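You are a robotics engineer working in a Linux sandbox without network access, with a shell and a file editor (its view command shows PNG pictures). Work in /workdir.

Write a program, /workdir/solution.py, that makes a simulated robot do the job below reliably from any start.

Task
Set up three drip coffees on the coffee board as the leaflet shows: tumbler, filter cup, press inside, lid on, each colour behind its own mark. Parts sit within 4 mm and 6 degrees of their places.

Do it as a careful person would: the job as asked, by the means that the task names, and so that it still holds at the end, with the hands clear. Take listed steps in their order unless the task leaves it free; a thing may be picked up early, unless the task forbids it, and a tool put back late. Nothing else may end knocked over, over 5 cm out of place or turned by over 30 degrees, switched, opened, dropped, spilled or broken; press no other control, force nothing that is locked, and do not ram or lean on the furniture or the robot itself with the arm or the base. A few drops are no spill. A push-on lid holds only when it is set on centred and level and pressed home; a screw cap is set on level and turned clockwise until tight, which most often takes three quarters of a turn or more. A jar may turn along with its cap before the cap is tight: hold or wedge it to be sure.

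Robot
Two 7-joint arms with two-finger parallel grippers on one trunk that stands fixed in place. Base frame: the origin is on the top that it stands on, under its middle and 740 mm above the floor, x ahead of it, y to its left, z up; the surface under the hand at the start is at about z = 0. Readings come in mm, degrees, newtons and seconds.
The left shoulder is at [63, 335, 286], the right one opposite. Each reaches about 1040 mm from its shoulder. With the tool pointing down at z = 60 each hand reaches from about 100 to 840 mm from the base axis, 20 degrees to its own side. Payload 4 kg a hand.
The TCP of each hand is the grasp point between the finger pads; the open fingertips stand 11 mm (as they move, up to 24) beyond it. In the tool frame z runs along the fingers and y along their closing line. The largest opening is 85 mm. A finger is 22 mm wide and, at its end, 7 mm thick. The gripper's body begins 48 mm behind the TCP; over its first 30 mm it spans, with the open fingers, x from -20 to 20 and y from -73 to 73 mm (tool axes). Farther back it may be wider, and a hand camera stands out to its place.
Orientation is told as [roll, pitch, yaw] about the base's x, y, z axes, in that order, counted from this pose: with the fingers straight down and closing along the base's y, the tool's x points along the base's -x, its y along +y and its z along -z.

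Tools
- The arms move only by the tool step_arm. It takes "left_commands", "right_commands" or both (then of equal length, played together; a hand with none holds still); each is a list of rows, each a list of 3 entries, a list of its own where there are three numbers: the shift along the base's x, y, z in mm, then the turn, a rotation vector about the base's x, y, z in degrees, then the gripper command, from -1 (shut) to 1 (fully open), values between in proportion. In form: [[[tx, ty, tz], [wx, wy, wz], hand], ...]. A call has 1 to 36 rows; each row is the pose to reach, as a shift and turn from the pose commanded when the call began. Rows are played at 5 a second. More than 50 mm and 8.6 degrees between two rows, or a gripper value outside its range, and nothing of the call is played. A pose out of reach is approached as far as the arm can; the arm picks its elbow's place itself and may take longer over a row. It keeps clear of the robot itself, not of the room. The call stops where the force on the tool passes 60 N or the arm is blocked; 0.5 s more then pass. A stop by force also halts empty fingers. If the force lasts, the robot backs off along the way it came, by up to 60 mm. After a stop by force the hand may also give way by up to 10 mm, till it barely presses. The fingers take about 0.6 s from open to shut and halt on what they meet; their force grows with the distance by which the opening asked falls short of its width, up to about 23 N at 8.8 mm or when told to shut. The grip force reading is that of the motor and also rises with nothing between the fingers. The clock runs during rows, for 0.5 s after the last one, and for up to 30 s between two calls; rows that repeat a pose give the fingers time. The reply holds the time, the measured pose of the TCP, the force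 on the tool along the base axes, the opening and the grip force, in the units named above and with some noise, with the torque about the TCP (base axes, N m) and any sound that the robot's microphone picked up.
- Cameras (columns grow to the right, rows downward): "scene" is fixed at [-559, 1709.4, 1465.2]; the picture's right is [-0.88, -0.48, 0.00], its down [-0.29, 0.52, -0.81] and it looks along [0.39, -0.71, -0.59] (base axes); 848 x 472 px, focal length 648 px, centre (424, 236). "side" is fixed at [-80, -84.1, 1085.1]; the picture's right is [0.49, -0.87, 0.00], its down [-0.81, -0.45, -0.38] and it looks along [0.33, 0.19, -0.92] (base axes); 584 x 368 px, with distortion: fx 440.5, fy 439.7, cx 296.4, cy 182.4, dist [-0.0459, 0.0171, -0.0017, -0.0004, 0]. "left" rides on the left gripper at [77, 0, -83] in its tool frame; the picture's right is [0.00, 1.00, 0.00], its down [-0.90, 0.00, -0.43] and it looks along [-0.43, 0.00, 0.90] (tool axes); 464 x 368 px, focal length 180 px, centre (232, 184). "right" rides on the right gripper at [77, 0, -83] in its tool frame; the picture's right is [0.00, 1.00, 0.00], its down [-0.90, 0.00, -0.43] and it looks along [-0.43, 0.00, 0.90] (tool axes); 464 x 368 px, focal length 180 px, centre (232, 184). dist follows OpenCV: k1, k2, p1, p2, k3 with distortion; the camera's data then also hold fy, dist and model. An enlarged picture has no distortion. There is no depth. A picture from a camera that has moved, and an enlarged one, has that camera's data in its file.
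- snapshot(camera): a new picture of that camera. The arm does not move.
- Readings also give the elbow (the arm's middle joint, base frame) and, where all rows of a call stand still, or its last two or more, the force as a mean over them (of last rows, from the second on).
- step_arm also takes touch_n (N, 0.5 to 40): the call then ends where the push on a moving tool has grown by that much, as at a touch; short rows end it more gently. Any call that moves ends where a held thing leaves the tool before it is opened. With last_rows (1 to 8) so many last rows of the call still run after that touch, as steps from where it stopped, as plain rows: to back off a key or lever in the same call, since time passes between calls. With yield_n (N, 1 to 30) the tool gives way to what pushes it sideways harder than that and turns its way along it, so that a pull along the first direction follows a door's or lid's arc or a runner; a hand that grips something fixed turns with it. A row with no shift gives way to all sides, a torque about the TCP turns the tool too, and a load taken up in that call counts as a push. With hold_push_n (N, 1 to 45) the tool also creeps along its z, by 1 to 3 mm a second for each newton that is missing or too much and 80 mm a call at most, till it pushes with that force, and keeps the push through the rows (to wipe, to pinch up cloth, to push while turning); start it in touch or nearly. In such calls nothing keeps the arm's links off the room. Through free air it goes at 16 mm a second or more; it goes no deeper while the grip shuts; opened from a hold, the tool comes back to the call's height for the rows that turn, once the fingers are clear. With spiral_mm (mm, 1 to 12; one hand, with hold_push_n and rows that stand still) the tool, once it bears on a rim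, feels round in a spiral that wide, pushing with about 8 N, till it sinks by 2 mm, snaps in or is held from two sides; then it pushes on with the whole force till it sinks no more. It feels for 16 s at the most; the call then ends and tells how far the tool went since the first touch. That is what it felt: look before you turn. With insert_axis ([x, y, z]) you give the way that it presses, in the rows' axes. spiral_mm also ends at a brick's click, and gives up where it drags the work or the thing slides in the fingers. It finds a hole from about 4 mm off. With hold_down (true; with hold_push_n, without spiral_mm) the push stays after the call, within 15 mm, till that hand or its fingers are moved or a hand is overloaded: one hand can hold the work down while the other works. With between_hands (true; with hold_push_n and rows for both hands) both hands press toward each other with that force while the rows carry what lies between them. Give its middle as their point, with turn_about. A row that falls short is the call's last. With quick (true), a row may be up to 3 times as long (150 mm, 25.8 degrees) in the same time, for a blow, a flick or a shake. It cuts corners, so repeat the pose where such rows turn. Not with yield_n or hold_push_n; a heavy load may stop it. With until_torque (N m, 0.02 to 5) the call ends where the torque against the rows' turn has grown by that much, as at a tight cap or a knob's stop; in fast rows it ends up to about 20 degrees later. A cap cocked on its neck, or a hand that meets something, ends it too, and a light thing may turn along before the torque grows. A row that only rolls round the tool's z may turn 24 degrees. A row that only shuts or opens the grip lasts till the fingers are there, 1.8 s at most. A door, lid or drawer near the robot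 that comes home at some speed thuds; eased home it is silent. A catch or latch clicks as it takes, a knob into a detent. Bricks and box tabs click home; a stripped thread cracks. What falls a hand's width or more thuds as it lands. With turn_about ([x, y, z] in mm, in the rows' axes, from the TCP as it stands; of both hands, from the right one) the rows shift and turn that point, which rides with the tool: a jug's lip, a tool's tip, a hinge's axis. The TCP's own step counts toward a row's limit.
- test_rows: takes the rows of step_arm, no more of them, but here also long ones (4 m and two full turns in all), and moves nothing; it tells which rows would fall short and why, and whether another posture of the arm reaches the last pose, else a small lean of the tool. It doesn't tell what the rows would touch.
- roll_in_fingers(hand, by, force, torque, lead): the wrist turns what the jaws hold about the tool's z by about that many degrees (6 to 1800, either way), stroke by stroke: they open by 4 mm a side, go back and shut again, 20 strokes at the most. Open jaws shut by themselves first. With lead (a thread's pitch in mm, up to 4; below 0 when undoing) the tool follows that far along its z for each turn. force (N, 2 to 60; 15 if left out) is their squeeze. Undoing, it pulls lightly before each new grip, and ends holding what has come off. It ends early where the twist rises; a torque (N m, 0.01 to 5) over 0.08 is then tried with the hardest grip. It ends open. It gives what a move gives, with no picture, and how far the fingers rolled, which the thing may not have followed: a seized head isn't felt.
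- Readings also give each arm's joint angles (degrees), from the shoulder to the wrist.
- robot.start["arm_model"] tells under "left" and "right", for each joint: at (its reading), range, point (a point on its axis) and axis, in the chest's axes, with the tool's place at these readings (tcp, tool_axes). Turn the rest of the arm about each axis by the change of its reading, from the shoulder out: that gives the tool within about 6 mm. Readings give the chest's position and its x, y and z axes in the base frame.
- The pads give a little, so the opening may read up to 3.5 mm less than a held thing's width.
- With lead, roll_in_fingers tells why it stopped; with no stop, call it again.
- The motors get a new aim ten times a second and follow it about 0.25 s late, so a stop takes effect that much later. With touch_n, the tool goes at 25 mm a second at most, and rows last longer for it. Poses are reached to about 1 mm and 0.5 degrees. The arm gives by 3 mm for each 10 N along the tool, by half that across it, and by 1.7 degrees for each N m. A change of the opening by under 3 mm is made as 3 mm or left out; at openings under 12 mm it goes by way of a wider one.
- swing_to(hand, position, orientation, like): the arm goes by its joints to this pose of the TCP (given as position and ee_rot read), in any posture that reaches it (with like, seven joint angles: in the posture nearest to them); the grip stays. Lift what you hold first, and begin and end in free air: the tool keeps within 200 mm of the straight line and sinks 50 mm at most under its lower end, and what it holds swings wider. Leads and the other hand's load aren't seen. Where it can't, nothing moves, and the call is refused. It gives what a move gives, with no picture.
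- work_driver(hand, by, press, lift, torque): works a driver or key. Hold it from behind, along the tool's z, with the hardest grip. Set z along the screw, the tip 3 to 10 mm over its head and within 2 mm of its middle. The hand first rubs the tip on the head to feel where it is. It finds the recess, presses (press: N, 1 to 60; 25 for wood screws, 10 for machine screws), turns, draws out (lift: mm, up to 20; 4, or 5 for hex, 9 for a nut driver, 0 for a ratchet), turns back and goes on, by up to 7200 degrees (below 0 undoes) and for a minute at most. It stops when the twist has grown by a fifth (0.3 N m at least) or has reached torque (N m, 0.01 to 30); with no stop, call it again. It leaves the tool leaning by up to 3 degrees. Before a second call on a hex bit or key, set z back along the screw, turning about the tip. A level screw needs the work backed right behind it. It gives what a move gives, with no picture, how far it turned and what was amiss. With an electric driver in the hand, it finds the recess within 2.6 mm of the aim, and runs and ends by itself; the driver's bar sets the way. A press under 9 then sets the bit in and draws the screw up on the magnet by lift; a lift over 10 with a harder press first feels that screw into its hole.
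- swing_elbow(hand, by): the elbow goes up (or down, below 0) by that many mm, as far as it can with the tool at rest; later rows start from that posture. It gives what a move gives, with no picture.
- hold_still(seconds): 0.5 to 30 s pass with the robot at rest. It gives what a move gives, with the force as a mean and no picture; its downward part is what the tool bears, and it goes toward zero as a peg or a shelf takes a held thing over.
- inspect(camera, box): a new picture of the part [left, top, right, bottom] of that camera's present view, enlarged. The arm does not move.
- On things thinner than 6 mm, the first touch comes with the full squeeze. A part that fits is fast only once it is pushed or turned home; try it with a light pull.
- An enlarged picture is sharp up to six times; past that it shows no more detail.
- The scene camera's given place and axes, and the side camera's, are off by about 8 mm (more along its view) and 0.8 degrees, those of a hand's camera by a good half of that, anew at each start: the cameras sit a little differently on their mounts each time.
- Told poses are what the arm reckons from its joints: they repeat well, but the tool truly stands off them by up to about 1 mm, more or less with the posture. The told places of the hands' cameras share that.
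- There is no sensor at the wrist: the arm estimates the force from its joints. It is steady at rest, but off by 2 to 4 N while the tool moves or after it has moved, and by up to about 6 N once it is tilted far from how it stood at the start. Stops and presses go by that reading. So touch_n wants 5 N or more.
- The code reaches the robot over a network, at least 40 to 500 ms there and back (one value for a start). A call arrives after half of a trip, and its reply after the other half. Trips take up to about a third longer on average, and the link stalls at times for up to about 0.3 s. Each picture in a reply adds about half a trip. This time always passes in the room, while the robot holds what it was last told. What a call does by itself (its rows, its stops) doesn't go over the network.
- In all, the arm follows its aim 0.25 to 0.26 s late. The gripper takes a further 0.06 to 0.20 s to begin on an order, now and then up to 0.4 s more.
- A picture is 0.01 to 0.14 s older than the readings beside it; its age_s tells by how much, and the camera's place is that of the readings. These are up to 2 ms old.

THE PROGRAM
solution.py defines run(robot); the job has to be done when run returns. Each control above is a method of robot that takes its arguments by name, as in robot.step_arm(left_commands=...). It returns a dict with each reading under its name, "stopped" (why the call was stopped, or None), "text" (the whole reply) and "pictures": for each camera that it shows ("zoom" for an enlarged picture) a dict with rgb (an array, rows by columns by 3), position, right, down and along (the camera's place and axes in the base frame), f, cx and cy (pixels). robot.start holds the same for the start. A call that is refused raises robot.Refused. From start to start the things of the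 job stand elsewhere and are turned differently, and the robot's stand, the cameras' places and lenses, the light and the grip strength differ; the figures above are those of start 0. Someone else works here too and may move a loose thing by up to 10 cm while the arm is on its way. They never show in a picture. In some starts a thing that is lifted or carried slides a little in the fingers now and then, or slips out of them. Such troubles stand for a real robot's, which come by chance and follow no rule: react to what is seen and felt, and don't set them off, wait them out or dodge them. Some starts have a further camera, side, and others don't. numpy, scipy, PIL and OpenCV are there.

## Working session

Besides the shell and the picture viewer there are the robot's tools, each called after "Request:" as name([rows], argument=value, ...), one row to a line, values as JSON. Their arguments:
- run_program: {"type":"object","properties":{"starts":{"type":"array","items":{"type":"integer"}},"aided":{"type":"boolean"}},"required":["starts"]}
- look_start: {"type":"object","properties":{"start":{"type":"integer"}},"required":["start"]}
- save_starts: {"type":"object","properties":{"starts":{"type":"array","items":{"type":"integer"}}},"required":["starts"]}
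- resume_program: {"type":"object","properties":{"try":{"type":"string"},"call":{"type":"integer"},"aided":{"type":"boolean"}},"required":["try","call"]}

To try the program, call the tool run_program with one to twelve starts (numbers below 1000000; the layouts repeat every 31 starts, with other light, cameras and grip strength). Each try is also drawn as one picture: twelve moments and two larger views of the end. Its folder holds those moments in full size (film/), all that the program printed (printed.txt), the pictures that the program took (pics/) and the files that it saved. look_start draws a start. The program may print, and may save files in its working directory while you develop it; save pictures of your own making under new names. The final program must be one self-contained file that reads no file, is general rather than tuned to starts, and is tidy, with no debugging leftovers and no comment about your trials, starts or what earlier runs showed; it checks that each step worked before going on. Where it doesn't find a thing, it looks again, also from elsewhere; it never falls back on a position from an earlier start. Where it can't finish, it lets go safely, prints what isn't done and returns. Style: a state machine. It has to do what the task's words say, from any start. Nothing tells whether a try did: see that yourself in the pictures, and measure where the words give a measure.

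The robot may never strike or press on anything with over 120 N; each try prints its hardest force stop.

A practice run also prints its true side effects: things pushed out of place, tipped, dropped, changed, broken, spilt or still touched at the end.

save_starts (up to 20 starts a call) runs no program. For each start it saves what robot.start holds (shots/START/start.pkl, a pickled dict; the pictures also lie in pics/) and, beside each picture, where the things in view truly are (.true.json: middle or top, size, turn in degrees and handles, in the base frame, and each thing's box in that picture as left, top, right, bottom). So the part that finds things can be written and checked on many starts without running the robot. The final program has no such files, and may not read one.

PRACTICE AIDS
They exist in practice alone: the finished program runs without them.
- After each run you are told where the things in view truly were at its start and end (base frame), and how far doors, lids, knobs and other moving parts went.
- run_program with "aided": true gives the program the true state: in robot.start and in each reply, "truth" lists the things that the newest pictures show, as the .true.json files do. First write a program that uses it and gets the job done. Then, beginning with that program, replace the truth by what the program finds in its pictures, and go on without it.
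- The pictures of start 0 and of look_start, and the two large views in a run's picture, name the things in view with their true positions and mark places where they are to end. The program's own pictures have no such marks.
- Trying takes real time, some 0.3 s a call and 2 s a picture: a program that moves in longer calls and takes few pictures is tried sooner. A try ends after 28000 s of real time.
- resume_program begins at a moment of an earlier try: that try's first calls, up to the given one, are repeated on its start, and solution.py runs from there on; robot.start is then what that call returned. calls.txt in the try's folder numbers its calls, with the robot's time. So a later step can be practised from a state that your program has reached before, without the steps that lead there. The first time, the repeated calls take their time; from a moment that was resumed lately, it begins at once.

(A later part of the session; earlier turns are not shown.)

View /workdir/v/a.png

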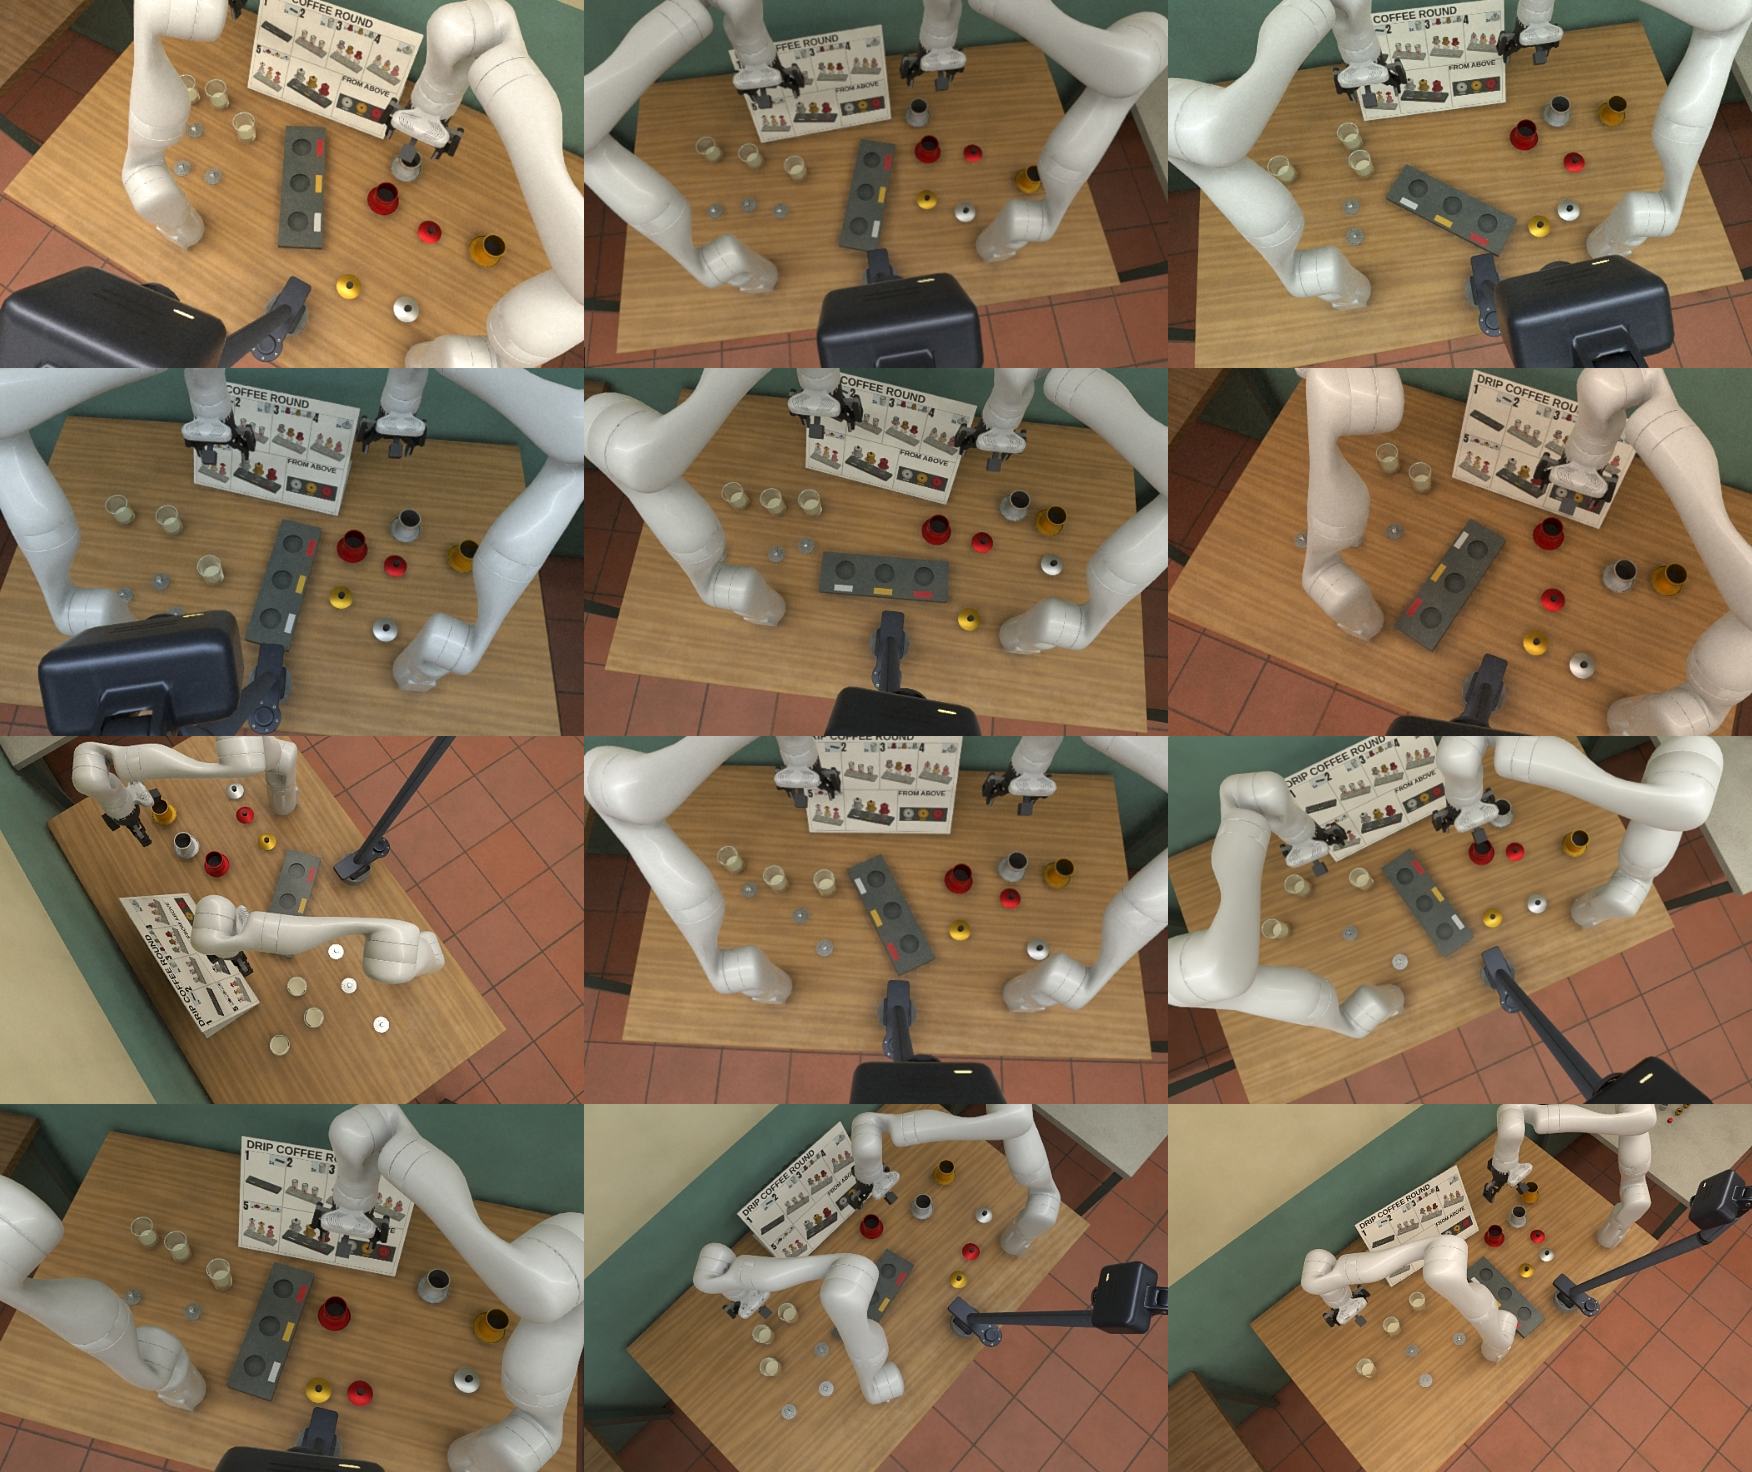

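```bash
cd /workdir; cat > solution.py <<'E'
import numpy as np, cv2
from scipy.spatial.transform import Rotation as R
def proj(p,X):
    d=np.array(X,float)-p['position']
    z=d@p['along']
    return p['cx']+p['f']*(d@p['right'])/z, p['cy']+p['f']*(d@p['down'])/z
def run(robot):
    s=robot.start
    print(s.keys())
    print(s.get('truth'))
    r=robot.step_arm(left_commands=[[[-20*i,15*i,5*i],[0,0,0],1] for i in range(1,8)], right_commands=[[[-15*i,-35*i,5*i],[0,0,0],1] for i in range(1,8)])
    print(r['text']); print(r['pictures'].keys())
    r=robot.inspect(camera='side',box=[240,0,430,145])
    print(r['text']); print({k:v for k,v in r['pictures']['zoom'].items() if k!='rgb'}, r['pictures']['zoom']['rgb'].shape)
    r=robot.inspect(camera='side',box=[245,35,335,95])
    r=robot.inspect(camera='side',box=[285,55,395,140])
    r=robot.inspect(camera='side',box=[260,0,350,60])
    r=robot.inspect(camera='side',box=[335,10,425,90])
    r=robot.inspect(camera='scene',box=[280,160,400,300])
    r=robot.inspect(camera='scene',box=[315,270,430,345])
    r=robot.inspect(camera='scene',box=[365,195,465,285])
    r=robot.inspect(camera='scene',box=[460,175,540,260])
    r=robot.snapshot(camera='left')
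    print(r['text'])
    r=robot.inspect(camera='left',box=[0,0,464,368])
    print(r['text']); print({k:v for k,v in r['pictures']['zoom'].items() if k!='rgb'}, r['pictures']['zoom']['rgb'].shape)
    r=robot.inspect(camera='left',box=[116,20,348,204])
    print(r['text']); print({k:v for k,v in r['pictures']['zoom'].items() if k!='rgb'}, r['pictures']['zoom']['rgb'].shape)
    r=robot.inspect(camera='right',box=[200,100,280,180])
    print(r['text']); print({k:v for k,v in r['pictures']['zoom'].items() if k!='rgb'}, r['pictures']['zoom']['rgb'].shape)
E
```

```text
(no output)
```

Request:
run_program(starts=[0], aided=true)

```text
start 0: the program ran to its end; ended at 12 s after 14 calls; force stops 0; side effects: none; picture: runs/003_start0/film.png
truly, at the start (base frame, mm): coffee board middle [310.0, 128.0, 11.0], turned 26.0 degrees; milk tumbler middle [367.0, 338.0, 39.0], turned -62.0 degrees; filter cup middle [488.0, -89.0, 33.0], turned -57.0 degrees; filter press middle [216.0, 350.0, 15.0], turned 29.0 degrees; filter lid middle [150.0, -241.0, 15.0], turned -82.0 degrees; milk tumbler middle [419.0, 462.0, 39.0], turned -80.0 degrees; filter cup middle [374.0, -356.0, 33.0], turned -68.0 degrees; filter press middle [196.0, 437.0, 15.0], turned -59.0 degrees; filter lid middle [132.0, -98.0, 15.0], turned -89.0 degrees; milk tumbler middle [392.0, 544.0, 39.0], turned -88.0 degrees; filter cup middle [373.0, -75.0, 33.0], turned -93.0 degrees; filter press middle [309.0, 473.0, 15.0], turned -84.0 degrees; filter lid middle [353.0, -215.0, 15.0], turned -81.0 degrees; leaflet middle [616.0, 219.0, 133.0], turned -85.0 degrees
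truly, at the end (base frame, mm): coffee board middle [310.0, 128.0, 11.0], turned 26.0 degrees; milk tumbler middle [367.0, 338.0, 39.0], turned -62.0 degrees; filter cup middle [488.0, -89.0, 33.0], turned -57.0 degrees; filter press middle [216.0, 350.0, 15.0], turned 29.0 degrees; filter lid middle [150.0, -241.0, 15.0], turned -82.0 degrees; milk tumbler middle [419.0, 462.0, 39.0], turned -80.0 degrees; filter cup middle [374.0, -356.0, 33.0], turned -68.0 degrees; filter press middle [196.0, 437.0, 15.0], turned -59.0 degrees; filter lid middle [132.0, -98.0, 15.0], turned -89.0 degrees; milk tumbler middle [392.0, 544.0, 39.0], turned -88.0 degrees; filter cup middle [373.0, -75.0, 33.0], turned -93.0 degrees; filter press middle [309.0, 473.0, 15.0], turned -84.0 degrees; filter lid middle [353.0, -215.0, 15.0], turned -81.0 degrees
[81.0, 81.0, 66.0], 'yaw': -93.0, 'tilt': 0, 'foot_top_z': [0.0, 66.0]}, {'name': 'filter press', 'centre': [309.0, 473.0, 15.0], 'size': [47.0, 47.0, 29.0], 'yaw': -84.0, 'tilt': 0, 'foot_top_z': [0.0, 29.0]}, {'name': 'filter lid', 'centre': [353.0, -215.0, 15.0], 'size': [60.0, 60.0, 30.0], 'yaw': -81.0, 'tilt': 0, 'foot_top_z': [0.0, 30.0]}, {'name': 'leaflet', 'centre': [616.0, 219.0, 133.0], 'size': [420.0, 193.0, 265.0], 'yaw': -85.0, 'tilt': 0, 'foot_top_z': [0.0, 265.0]}]
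time_s: 2.9
left_position: [332.1, 537.5, 378.3]
left_ee_rot: [-0.1, -0.2, 0.0]
left_wrist_force: [1.1, -1.9, -1.0]
left_moment: [0.24, 0.31, 0.08]
left_opening: 85.1
left_grasp_force: 0.0
left_joint angles: [27.7, 6.2, 74.0, 91.1, -6.1, 87.2, -133.6]
left_elbow: [110.0, 315.0, 704.1]
right_position: [263.7, -322.7, 371.6]
right_ee_rot: [0.0, 0.0, 0.0]
right_wrist_force: [-0.6, -0.9, -1.3]
right_moment: [0.15, -0.15, 0.09]
right_opening: 85.1
right_grasp_force: 0.0
right_joint angles: [8.6, -15.4, 4.7, 107.3, 1.3, 88.1, 175.9]
right_elbow: [-49.1, -352.0, 692.0]
left joints allow a turn about the tool's z of: [310.0, -90.0]
right joints allow a turn about the tool's z of: [360.0, 0.0]
chest position: [-0.1, -0.1, 285.8]
chest axes: [[1.0, 0.0, 0.0], [0.0, 1.0, 0.0], [0.0, 0.0, 1.0]]
dict_keys([])
2.53 times; it has an f, cx and cy of its own
{'position': array([ -80. ,  -84.1, 1085.1]), 'right': array([ 0.4875, -0.8731,  0.    ]), 'down': array([-0.8074, -0.4508, -0.3807]), 'along': array([ 0.3324,  0.1856, -0.9247]), 'f': 1116.3, 'cx': 192.7, 'cy': 467.0, 'age_s': 0.02} (372, 584, 3)
taken
1.00 times; it has an f, cx and cy of its own
{'position': array([255.8, 537.6, 461.5]), 'right': array([ 5.0e-04,  1.0e+00, -1.6e-03]), 'down': array([9.014e-01, 3.000e-04, 4.328e-01]), 'along': array([ 0.4328, -0.0016, -0.9014]), 'f': 179.5, 'cx': 232.0, 'cy': 184.0, 'age_s': 0.017} (368, 464, 3)
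2.00 times; it has an f, cx and cy of its own
{'position': array([255.8, 537.6, 461.5]), 'right': array([ 5.0e-04,  1.0e+00, -1.6e-03]), 'down': array([9.014e-01, 3.000e-04, 4.328e-01]), 'along': array([ 0.4328, -0.0016, -0.9014]), 'f': 358.9, 'cx': 232.0, 'cy': 328.0, 'age_s': 0.033} (368, 464, 3)
4.60 times; it has an f, cx and cy of its own
{'position': array([ 186.6, -323.2,  454.5]), 'right': array([ 1.1e-03,  1.0e+00, -6.0e-04]), 'down': array([ 9.028e-01, -7.000e-04,  4.301e-01]), 'along': array([ 0.4301, -0.001 , -0.9028]), 'f': 825.5, 'cx': 195.2, 'cy': 386.4, 'age_s': 0.037} (368, 464, 3)
```

```bash
cd /workdir; ls -R runs/003_start0; cat runs/003_start0/calls.txt; python3 - <<'E'
import cv2,glob,numpy as np
fs=sorted(glob.glob('runs/003_start0/pics/*zoom*.png'))
print(fs)
ims=[cv2.imread(f) for f in fs]
print([i.shape for i in ims])
E
```

```text
runs/003_start0:
calls.txt
film
film.png
pics
printed.txt
solution.py

runs/003_start0/film:
00_0s.png
01_0s.png
02_5s.png
03_5s.png
04_5s.png
05_5s.png
06_11s.png
07_11s.png
08_11s.png
09_11s.png
10_12s.png
11_12s.png

runs/003_start0/pics:
000_left.json
000_left.png
000_right.json
000_right.png
000_scene.json
000_scene.png
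000_side.json
000_side.png
002_zoom.json
002_zoom.png
003_zoom.json
003_zoom.png
004_zoom.json
004_zoom.png
005_zoom.json
005_zoom.png
007_zoom.json
007_zoom.png
008_zoom.json
008_zoom.png
009_zoom.json
009_zoom.png
010_zoom.json
010_zoom.png
011_zoom.json
011_zoom.png
012_left.json
012_left.png
013_zoom.json
013_zoom.png
014_zoom.json
014_zoom.png
016_zoom.json
016_zoom.png
1 2.9 s step_arm
2 3.4 s inspect
3 4.0 s inspect
4 4.7 s inspect
5 5.3 s inspect
6 6.0 s inspect
7 6.6 s inspect
8 7.3 s inspect
9 8.0 s inspect
10 8.6 s inspect
11 9.3 s snapshot
12 10.0 s inspect
13 10.6 s inspect
14 11.3 s inspect
['runs/003_start0/pics/002_zoom.png', 'runs/003_start0/pics/003_zoom.png', 'runs/003_start0/pics/004_zoom.png', 'runs/003_start0/pics/005_zoom.png', 'runs/003_start0/pics/007_zoom.png', 'runs/003_start0/pics/008_zoom.png', 'runs/003_start0/pics/009_zoom.png', 'runs/003_start0/pics/010_zoom.png', 'runs/003_start0/pics/011_zoom.png', 'runs/003_start0/pics/013_zoom.png', 'runs/003_start0/pics/014_zoom.png', 'runs/003_start0/pics/016_zoom.png']
[(372, 584, 3), (372, 584, 3), (372, 584, 3), (372, 584, 3), (372, 584, 3), (472, 848, 3), (472, 848, 3), (472, 848, 3), (472, 848, 3), (368, 464, 3), (368, 464, 3), (368, 464, 3)]
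```

```bash
cd /workdir; cat > mont.py <<'E'
import cv2,sys,numpy as np
def mont(ims,cols,out,scale=1.0,labels=None):
    ims=[cv2.imread(i) if isinstance(i,str) else i for i in ims]
    h=max(i.shape[0] for i in ims); w=max(i.shape[1] for i in ims)
    rows=(len(ims)+cols-1)//cols
    M=np.zeros((rows*h,cols*w,3),np.uint8)
    for k,i in enumerate(ims):
        if i.ndim==2: i=np.dstack([i]*3)
        M[k//cols*h:k//cols*h+i.shape[0],k%cols*w:k%cols*w+i.shape[1]]=i
        if labels: cv2.putText(M,str(labels[k]),(k%cols*w+4,k//cols*h+16),0,0.5,(255,0,255),1)
    if scale!=1: M=cv2.resize(M,None,fx=scale,fy=scale,interpolation=cv2.INTER_AREA if scale<1 else cv2.INTER_CUBIC)
    cv2.imwrite(out,M)
if __name__=='__main__':
    import os
    mont(sys.argv[4:],int(sys.argv[2]),sys.argv[1],float(sys.argv[3]),[os.path.basename(a)[:-4] for a in sys.argv[4:]])
E
P=runs/003_start0/pics; python3 mont.py v/a.png 2 1.3 $P/002_zoom.png $P/003_zoom.png $P/004_zoom.png $P/005_zoom.png $P/007_zoom.png $P/016_zoom.png; python3 mont.py v/b.png 2 1 $P/008_zoom.png $P/009_zoom.png $P/010_zoom.png $P/011_zoom.png
```

```text
(no output)
```

View /workdir/v/a.png

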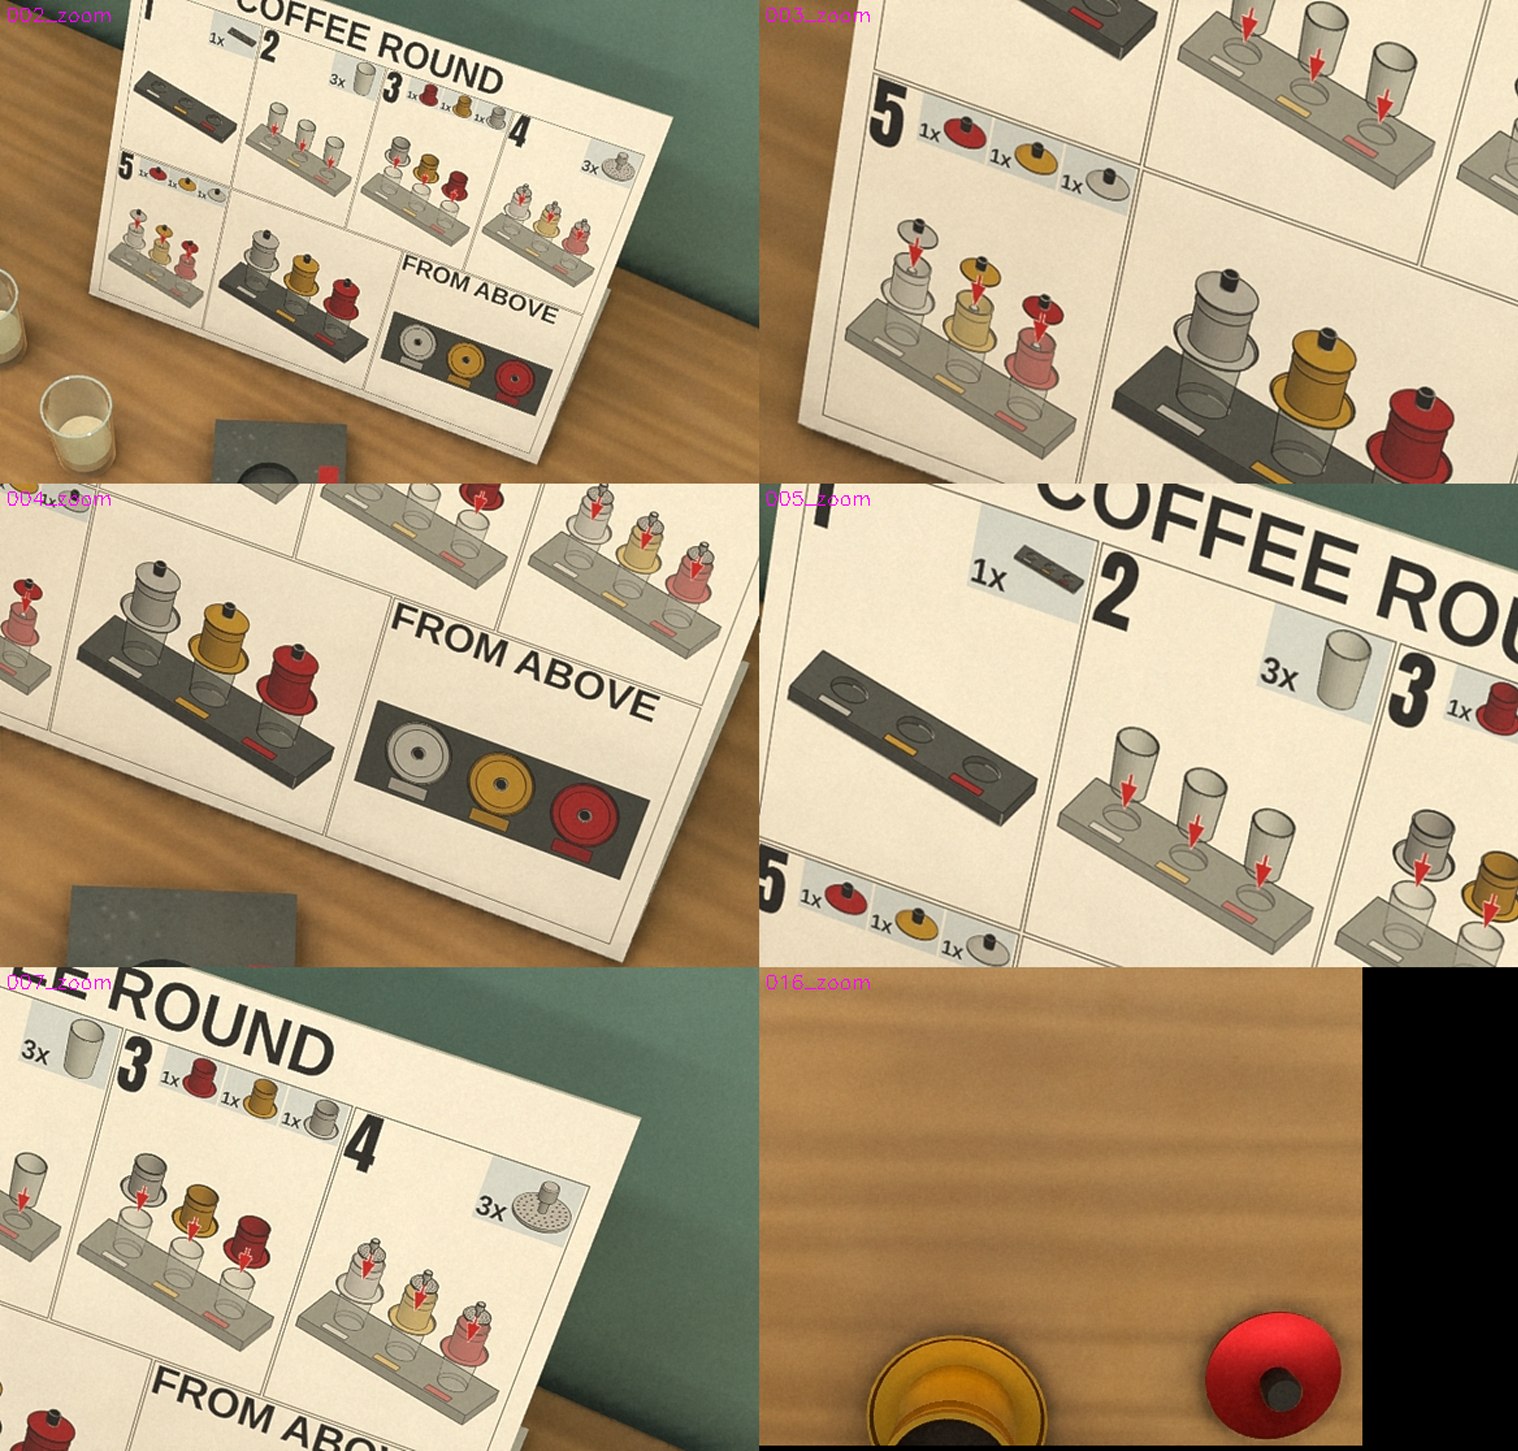

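View /workdir/v/b.png

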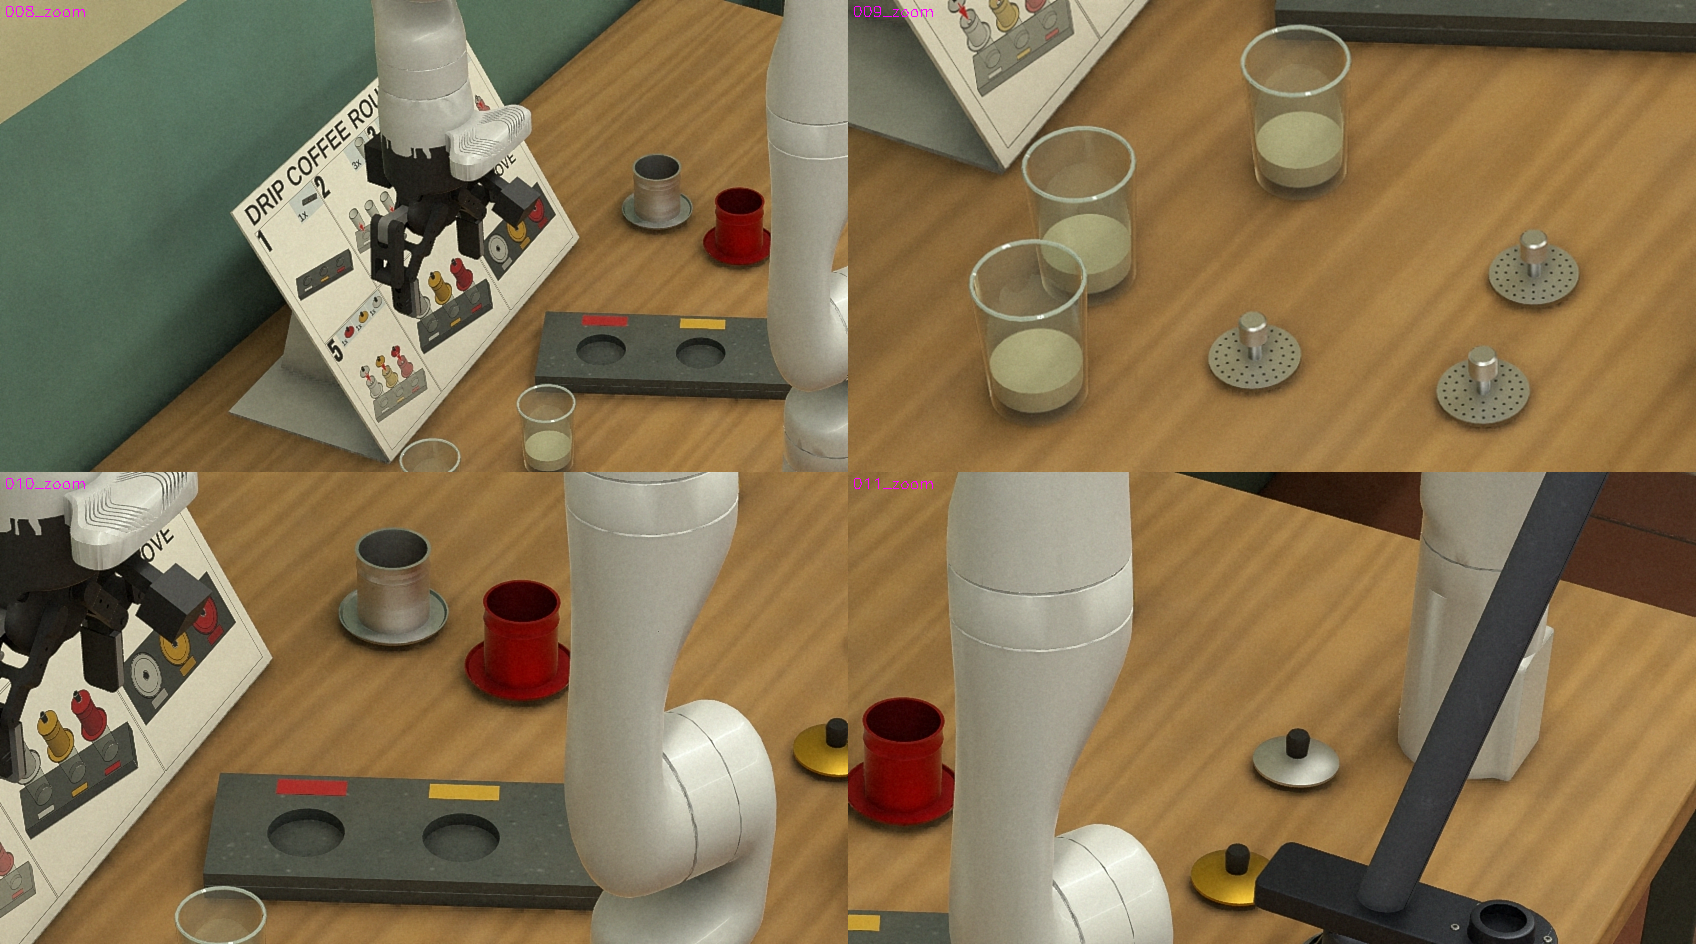

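Request:
look_start(start=22)

```text
time_s: 0.0
left_position: [373.6, -45.6, 282.9]
left_ee_rot: [-0.1, 0.0, 0.0]
left_wrist_force: [0.0, 0.0, 0.0]
left_moment: [0.0, 0.0, 0.0]
left_opening: 85.2
left_grasp_force: 0.0
left_joint angles: [53.6, 25.7, 5.8, 77.7, -2.7, 76.7, 132.3]
left_elbow: [173.1, 185.8, 665.1]
right_position: [462.4, -514.4, 314.5]
right_ee_rot: [0.0, -0.1, 0.0]
right_wrist_force: [0.0, 0.0, 0.0]
right_moment: [0.0, 0.0, 0.0]
right_opening: 85.2
right_grasp_force: 0.0
right_joint angles: [2.7, 20.8, 40.1, 83.7, -13.4, 80.4, -142.2]
right_elbow: [213.1, -330.0, 678.0]
chest position: [0.2, -0.1, 285.7]
chest axes: [[1.0, 0.0, 0.0], [0.0, 1.0, 0.0], [0.0, 0.0, 1.0]]
pictures: runs/004_start22/pics/000_scene.png, runs/004_start22/pics/000_right.png, runs/004_start22/pics/000_left.png, runs/004_start22/pics/000_side.png
```

```bash
cd /workdir; python3 - <<'E'
import pickle,cv2,numpy as np
from mont import mont
ims=[]
for s in range(12,31):
    d=pickle.load(open(f'shots/{s}/start.pkl','rb'))
    ims.append(d['pictures']['side']['rgb'][...,::-1].copy())
mont(ims,4,'v/a.png',0.75,list(range(12,31)))
for s in range(31):
    d=pickle.load(open(f'shots/{s}/start.pkl','rb'))
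    p=d['pictures']
    def loc(h):
        m=d['arm_model'][h]; A=np.array(m['tool_axes'])
        return np.round(A@(p[h]['position']-np.array(d[h+'_position'])),1)
    print(s,p['left']['f'],p['left']['rgb'].shape,p['right']['f'],'dist' in p['left'],loc('left'),loc('right'),d['left_joint angles'],d['right_joint angles'],p['scene']['position'],p['scene']['f'])
E
```

```text
0 179.5 (368, 464, 3) 179.5 False [ 76.5   0.1 -83.2] [ 77.2  -0.4 -82.8] [29.8, 23.5, 67.0, 83.1, -21.7, 87.4, -143.7] [26.8, 12.8, -15.7, 86.9, 3.5, 80.8, 137.3] [-559.  1709.4 1465.2] 648.4
1 179.5 (368, 464, 3) 179.5 False [ 77.1   0.7 -83.7] [ 76.4  -0.3 -83.1] [-25.5, 21.0, -65.9, 88.3, 19.3, 83.2, 138.8] [-11.6, 17.5, -46.2, 89.6, 12.9, 78.4, 144.2] [-654.4 1527.2 1550.2] 648.4
2 179.5 (368, 464, 3) 179.5 False [ 76.3   0.6 -83.5] [ 77.1  -0.5 -83. ] [0.8, 14.7, -28.2, 91.2, 7.1, 75.9, 150.1] [-12.0, 33.1, -48.4, 85.2, 25.3, 73.1, 140.9] [-321.9 1142.1 1415.5] 648.4
3 179.5 (368, 464, 3) 179.5 False [ 76.9   0.6 -83.5] [ 76.8  -0.3 -82.9] [-4.2, 23.1, -44.9, 89.0, 16.7, 74.8, 137.2] [-20.5, 30.9, -55.2, 86.3, 25.7, 76.3, 142.9] [-862.  1463.6 1486.9] 648.4
4 179.5 (368, 464, 3) 179.5 False [ 76.3  -0.4 -83.3] [ 77.2   0.2 -82.7] [3.2, 12.7, -24.1, 87.5, 5.2, 80.9, 152.4] [-8.0, 20.9, -44.0, 94.9, 15.3, 70.4, 140.7] [ 261.7 1040.8 1065.6] 648.4
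5 179.5 (368, 464, 3) 179.5 False [ 76.3  -0.1 -83.3] [ 77.5  -0.1 -82.8] [22.3, 22.4, 63.3, 90.6, -20.3, 79.7, -137.0] [44.7, 17.8, 0.8, 79.2, -0.2, 83.0, 136.2] [-231.5  947.6 1139.6] 605.6
6 179.5 (368, 464, 3) 179.5 False [ 77.3  -0.4 -83.5] [ 76.9   0.4 -83.1] [16.5, 24.0, -26.7, 70.8, 10.5, 87.4, 138.4] [41.1, 28.9, 71.1, 88.8, -27.6, 82.0, -148.3] [-426.7 -760.8 1126.6] 648.4
7 179.5 (368, 464, 3) 179.5 False [ 76.4  -0.6 -83.9] [ 77.2   0.1 -83. ] [-12.9, 26.8, -39.9, 89.0, 17.8, 70.6, 150.1] [-30.7, 34.8, -68.9, 90.2, 33.0, 77.9, 138.2] [-288.2 -966.3  985.1] 648.4
8 179.5 (368, 464, 3) 179.5 False [ 76.3   0.3 -83.5] [ 77.4  -0.4 -83.4] [-20.8, 19.8, -35.9, 97.4, 12.4, 66.7, 161.4] [33.0, 16.1, -10.9, 89.3, 3.2, 74.9, 135.6] [312.6 806.4 831.9] 488.1
9 179.5 (368, 464, 3) 179.5 False [ 76.4   0.4 -83.3] [ 77.   -0.6 -83.1] [-89.8, 5.6, -21.3, 98.0, 2.1, 76.8, -111.9] [51.5, 24.0, 4.3, 78.2, -1.8, 77.8, 132.8] [497.2 794.1 897.6] 448.7
10 179.5 (368, 464, 3) 179.5 False [ 76.3  -0.6 -83.8] [ 77.2   0.3 -82.9] [27.7, 24.0, 55.6, 95.0, -20.6, 72.1, -148.0] [25.7, 28.8, -16.5, 80.6, 8.2, 71.8, 137.1] [-189.1 -358.5  924.4] 546.5
11 179.5 (368, 464, 3) 179.5 False [ 77.5   0.2 -83.5] [ 76.4  -0.  -82.8] [-31.7, 21.0, 12.1, 85.5, -4.4, 74.0, -135.7] [47.7, 21.3, 1.0, 74.9, -0.4, 83.8, 133.3] [ -55.9 1094.3  678. ] 540.4
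12 179.5 (368, 464, 3) 179.5 False [ 76.8  -0.8 -83.5] [ 78.1   0.2 -82.7] [42.1, 22.1, 71.0, 97.2, -21.5, 76.2, -147.1] [34.3, 16.4, -10.5, 86.4, 3.2, 77.4, 134.9] [282.9 741.3 825.6] 478.5
13 179.5 (368, 464, 3) 179.5 False [ 77.6   0.1 -83.5] [ 76.1   0.2 -82.7] [27.9, 41.2, -15.6, 50.6, 10.2, 89.3, 140.1] [8.7, 20.8, 44.6, 88.0, -14.8, 77.3, -142.8] [ 220.3 -911.4  743.9] 475.2
14 179.5 (368, 464, 3) 179.5 False [ 76.9   0.7 -83.5] [ 76.6  -0.7 -83.1] [2.8, 18.9, -31.4, 89.7, 10.1, 74.3, 144.4] [3.0, 18.8, -34.5, 79.1, 10.6, 85.3, 143.1] [ -235.2 -1839.3  1249.1] 648.4
15 179.5 (368, 464, 3) 179.5 False [ 77.4   0.1 -83.5] [ 76.4   0.1 -83.2] [7.7, 22.7, -31.6, 85.5, 12.1, 75.1, 139.5] [-41.7, 41.3, -84.9, 94.9, 41.5, 82.9, 132.2] [-183.2 -512.4  937.9] 530.9
16 179.5 (368, 464, 3) 179.5 False [ 76.9   0.6 -83.5] [ 75.6  -0.5 -81.4] [5.7, 19.7, -30.9, 84.3, 10.2, 78.8, 142.9] [-23.9, 31.9, -57.7, 90.5, 27.9, 73.1, 141.9] [-279.7 -848.6 1587.4] 648.4
17 179.5 (368, 464, 3) 179.5 False [ 77.4   0.2 -83.6] [ 77.1  -0.1 -82.8] [10.8, 35.7, -28.7, 71.4, 16.6, 76.9, 141.2] [115.0, -30.0, 71.2, 101.3, 28.3, 89.3, 133.2] [386.4 770.2 772.7] 584.7
18 179.5 (368, 464, 3) 179.5 False [ 77.2  -0.6 -83.3] [ 77.   -0.1 -82.9] [26.8, 21.6, 51.6, 85.2, -16.9, 81.3, -154.7] [40.1, 17.2, -4.7, 80.4, 1.4, 82.6, 135.2] [446.2 777.2 839.1] 420.5
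19 179.5 (368, 464, 3) 179.5 False [ 76.4   0.6 -83.6] [ 76.9  -0.4 -82.7] [9.1, 18.6, -25.7, 83.9, 8.0, 79.3, 145.0] [-35.1, 33.9, -72.0, 90.8, 32.6, 79.4, 139.7] [-447.9  872.2 1487.4] 648.4
20 179.5 (368, 464, 3) 179.5 False [ 76.3  -0.2 -83.3] [ 77.3  -0.  -83.2] [32.9, 42.9, -8.7, 43.2, 6.0, 94.1, 141.2] [-32.2, 22.8, 11.8, 84.9, -4.8, 72.8, -135.4] [-276.8 -860.2 1234.8] 576.5
21 179.5 (368, 464, 3) 179.5 False [ 75.4  -0.6 -80.1] [ 77.    0.3 -83.1] [-1.2, 18.2, -36.9, 85.4, 11.0, 80.0, 143.9] [-21.1, 20.0, -59.0, 90.5, 17.3, 79.3, 140.4] [-447.5 -811.2  974.6] 648.4
22 179.5 (368, 464, 3) 179.5 False [ 77.2  -0.4 -83.7] [ 77.    0.3 -82.9] [53.6, 25.7, 5.8, 77.7, -2.7, 76.7, 132.3] [2.7, 20.8, 40.1, 83.7, -13.4, 80.4, -142.2] [  942.4 -2073.5  1464.8] 648.4
23 179.5 (368, 464, 3) 179.5 False [ 77.1  -0.6 -83.4] [ 76.7   0.6 -83.1] [19.9, 11.5, 53.1, 90.4, -9.3, 82.6, -146.2] [49.5, 24.8, -0.4, 73.6, 0.2, 81.5, 130.1] [-205.4  500.   948.5] 581.6
24 179.5 (368, 464, 3) 179.5 False [ 76.4   0.5 -83.6] [ 77.2  -0.3 -82.9] [35.6, 49.1, -15.4, 27.7, 11.9, 104.0, 137.1] [-21.4, 21.5, 20.4, 86.0, -7.6, 73.8, -137.4] [   34.9 -1363.1   810.3] 648.4
25 179.5 (368, 464, 3) 179.5 False [ 76.1  -0.3 -83.4] [ 77.4   0.3 -83.2] [-3.3, 19.8, -38.9, 91.4, 12.8, 73.3, 142.3] [-4.4, 34.3, -43.1, 80.5, 23.5, 74.4, 140.1] [-279.8  793.5 1124.2] 648.4
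26 179.5 (368, 464, 3) 179.5 False [ 76.1  -0.3 -83.6] [ 77.2  -0.1 -83.1] [25.0, 11.6, -16.5, 87.5, 3.4, 81.4, 138.4] [-47.1, 34.9, -87.0, 89.0, 34.8, 89.0, 140.1] [262.6 754.  790.8] 475.4
27 179.5 (368, 464, 3) 179.5 False [ 76.3  -0.1 -83.4] [ 77.3  -0.  -83.2] [20.6, 22.8, -19.3, 71.0, 7.3, 87.4, 141.2] [-46.1, 40.0, -88.4, 94.6, 40.2, 85.5, 134.4] [ -632.5 -1077.5  1356.4] 648.4
28 179.5 (368, 464, 3) 179.5 False [ 76.7  -0.3 -83.5] [ 77.3   0.1 -83.1] [-20.3, 23.8, -41.8, 94.0, 16.8, 68.7, 154.7] [-20.2, 32.7, -55.1, 89.3, 27.6, 72.6, 141.1] [321.9 868.  677.9] 476.8
29 179.5 (368, 464, 3) 179.5 False [ 76.3  -0.  -83.3] [ 77.2  -0.3 -82.8] [-8.7, 15.8, -38.1, 96.8, 10.3, 70.9, 148.3] [-20.7, 36.6, -53.8, 82.1, 29.8, 76.2, 145.3] [ -880.3 -1584.6  1277. ] 648.4
30 179.5 (368, 464, 3) 179.5 False [ 76.4  -0.5 -83.8] [ 77.4   0.1 -83. ] [-12.2, 33.7, -44.3, 80.4, 23.5, 75.3, 146.7] [-12.4, 16.0, -46.1, 85.6, 11.5, 83.2, 146.1] [-399.9  724.9 1105.9] 648.4
```

View /workdir/v/a.png

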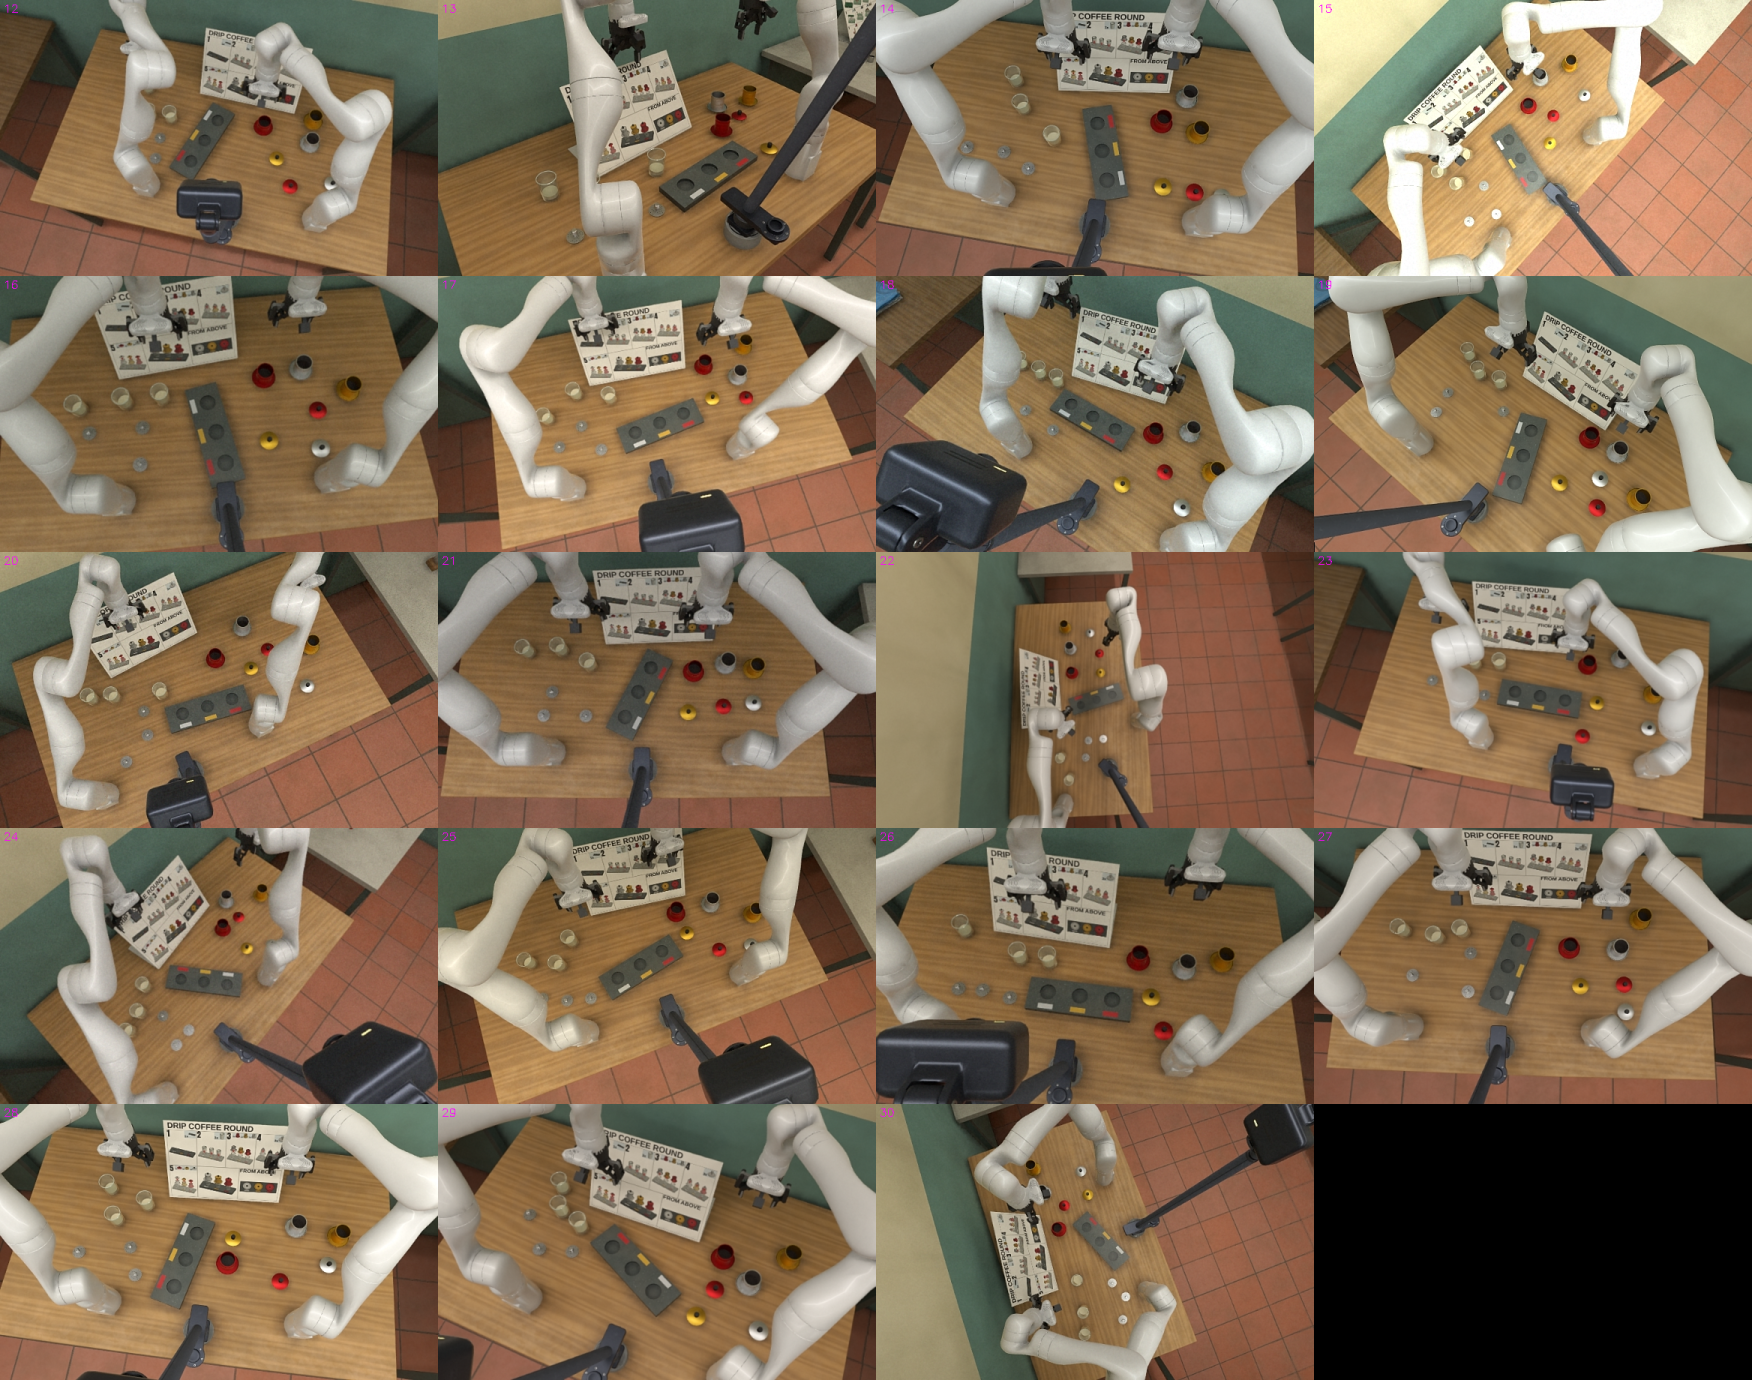

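```bash
cd /workdir; P=runs/004_start22/pics; python3 mont.py v/a.png 2 1 $P/000_scene.png $P/000_side.png $P/000_left.png $P/000_right.png;  python3 - <<'E'
import pickle,cv2,numpy as np
from mont import mont
ims=[]
for s in range(0,31):
    d=pickle.load(open(f'shots/{s}/start.pkl','rb'))
    ims.append(d['pictures']['left']['rgb'][:250,:,::-1].copy())
mont(ims,6,'v/b.png',0.65,list(range(0,31)))
E
```

```text
(no output)
```

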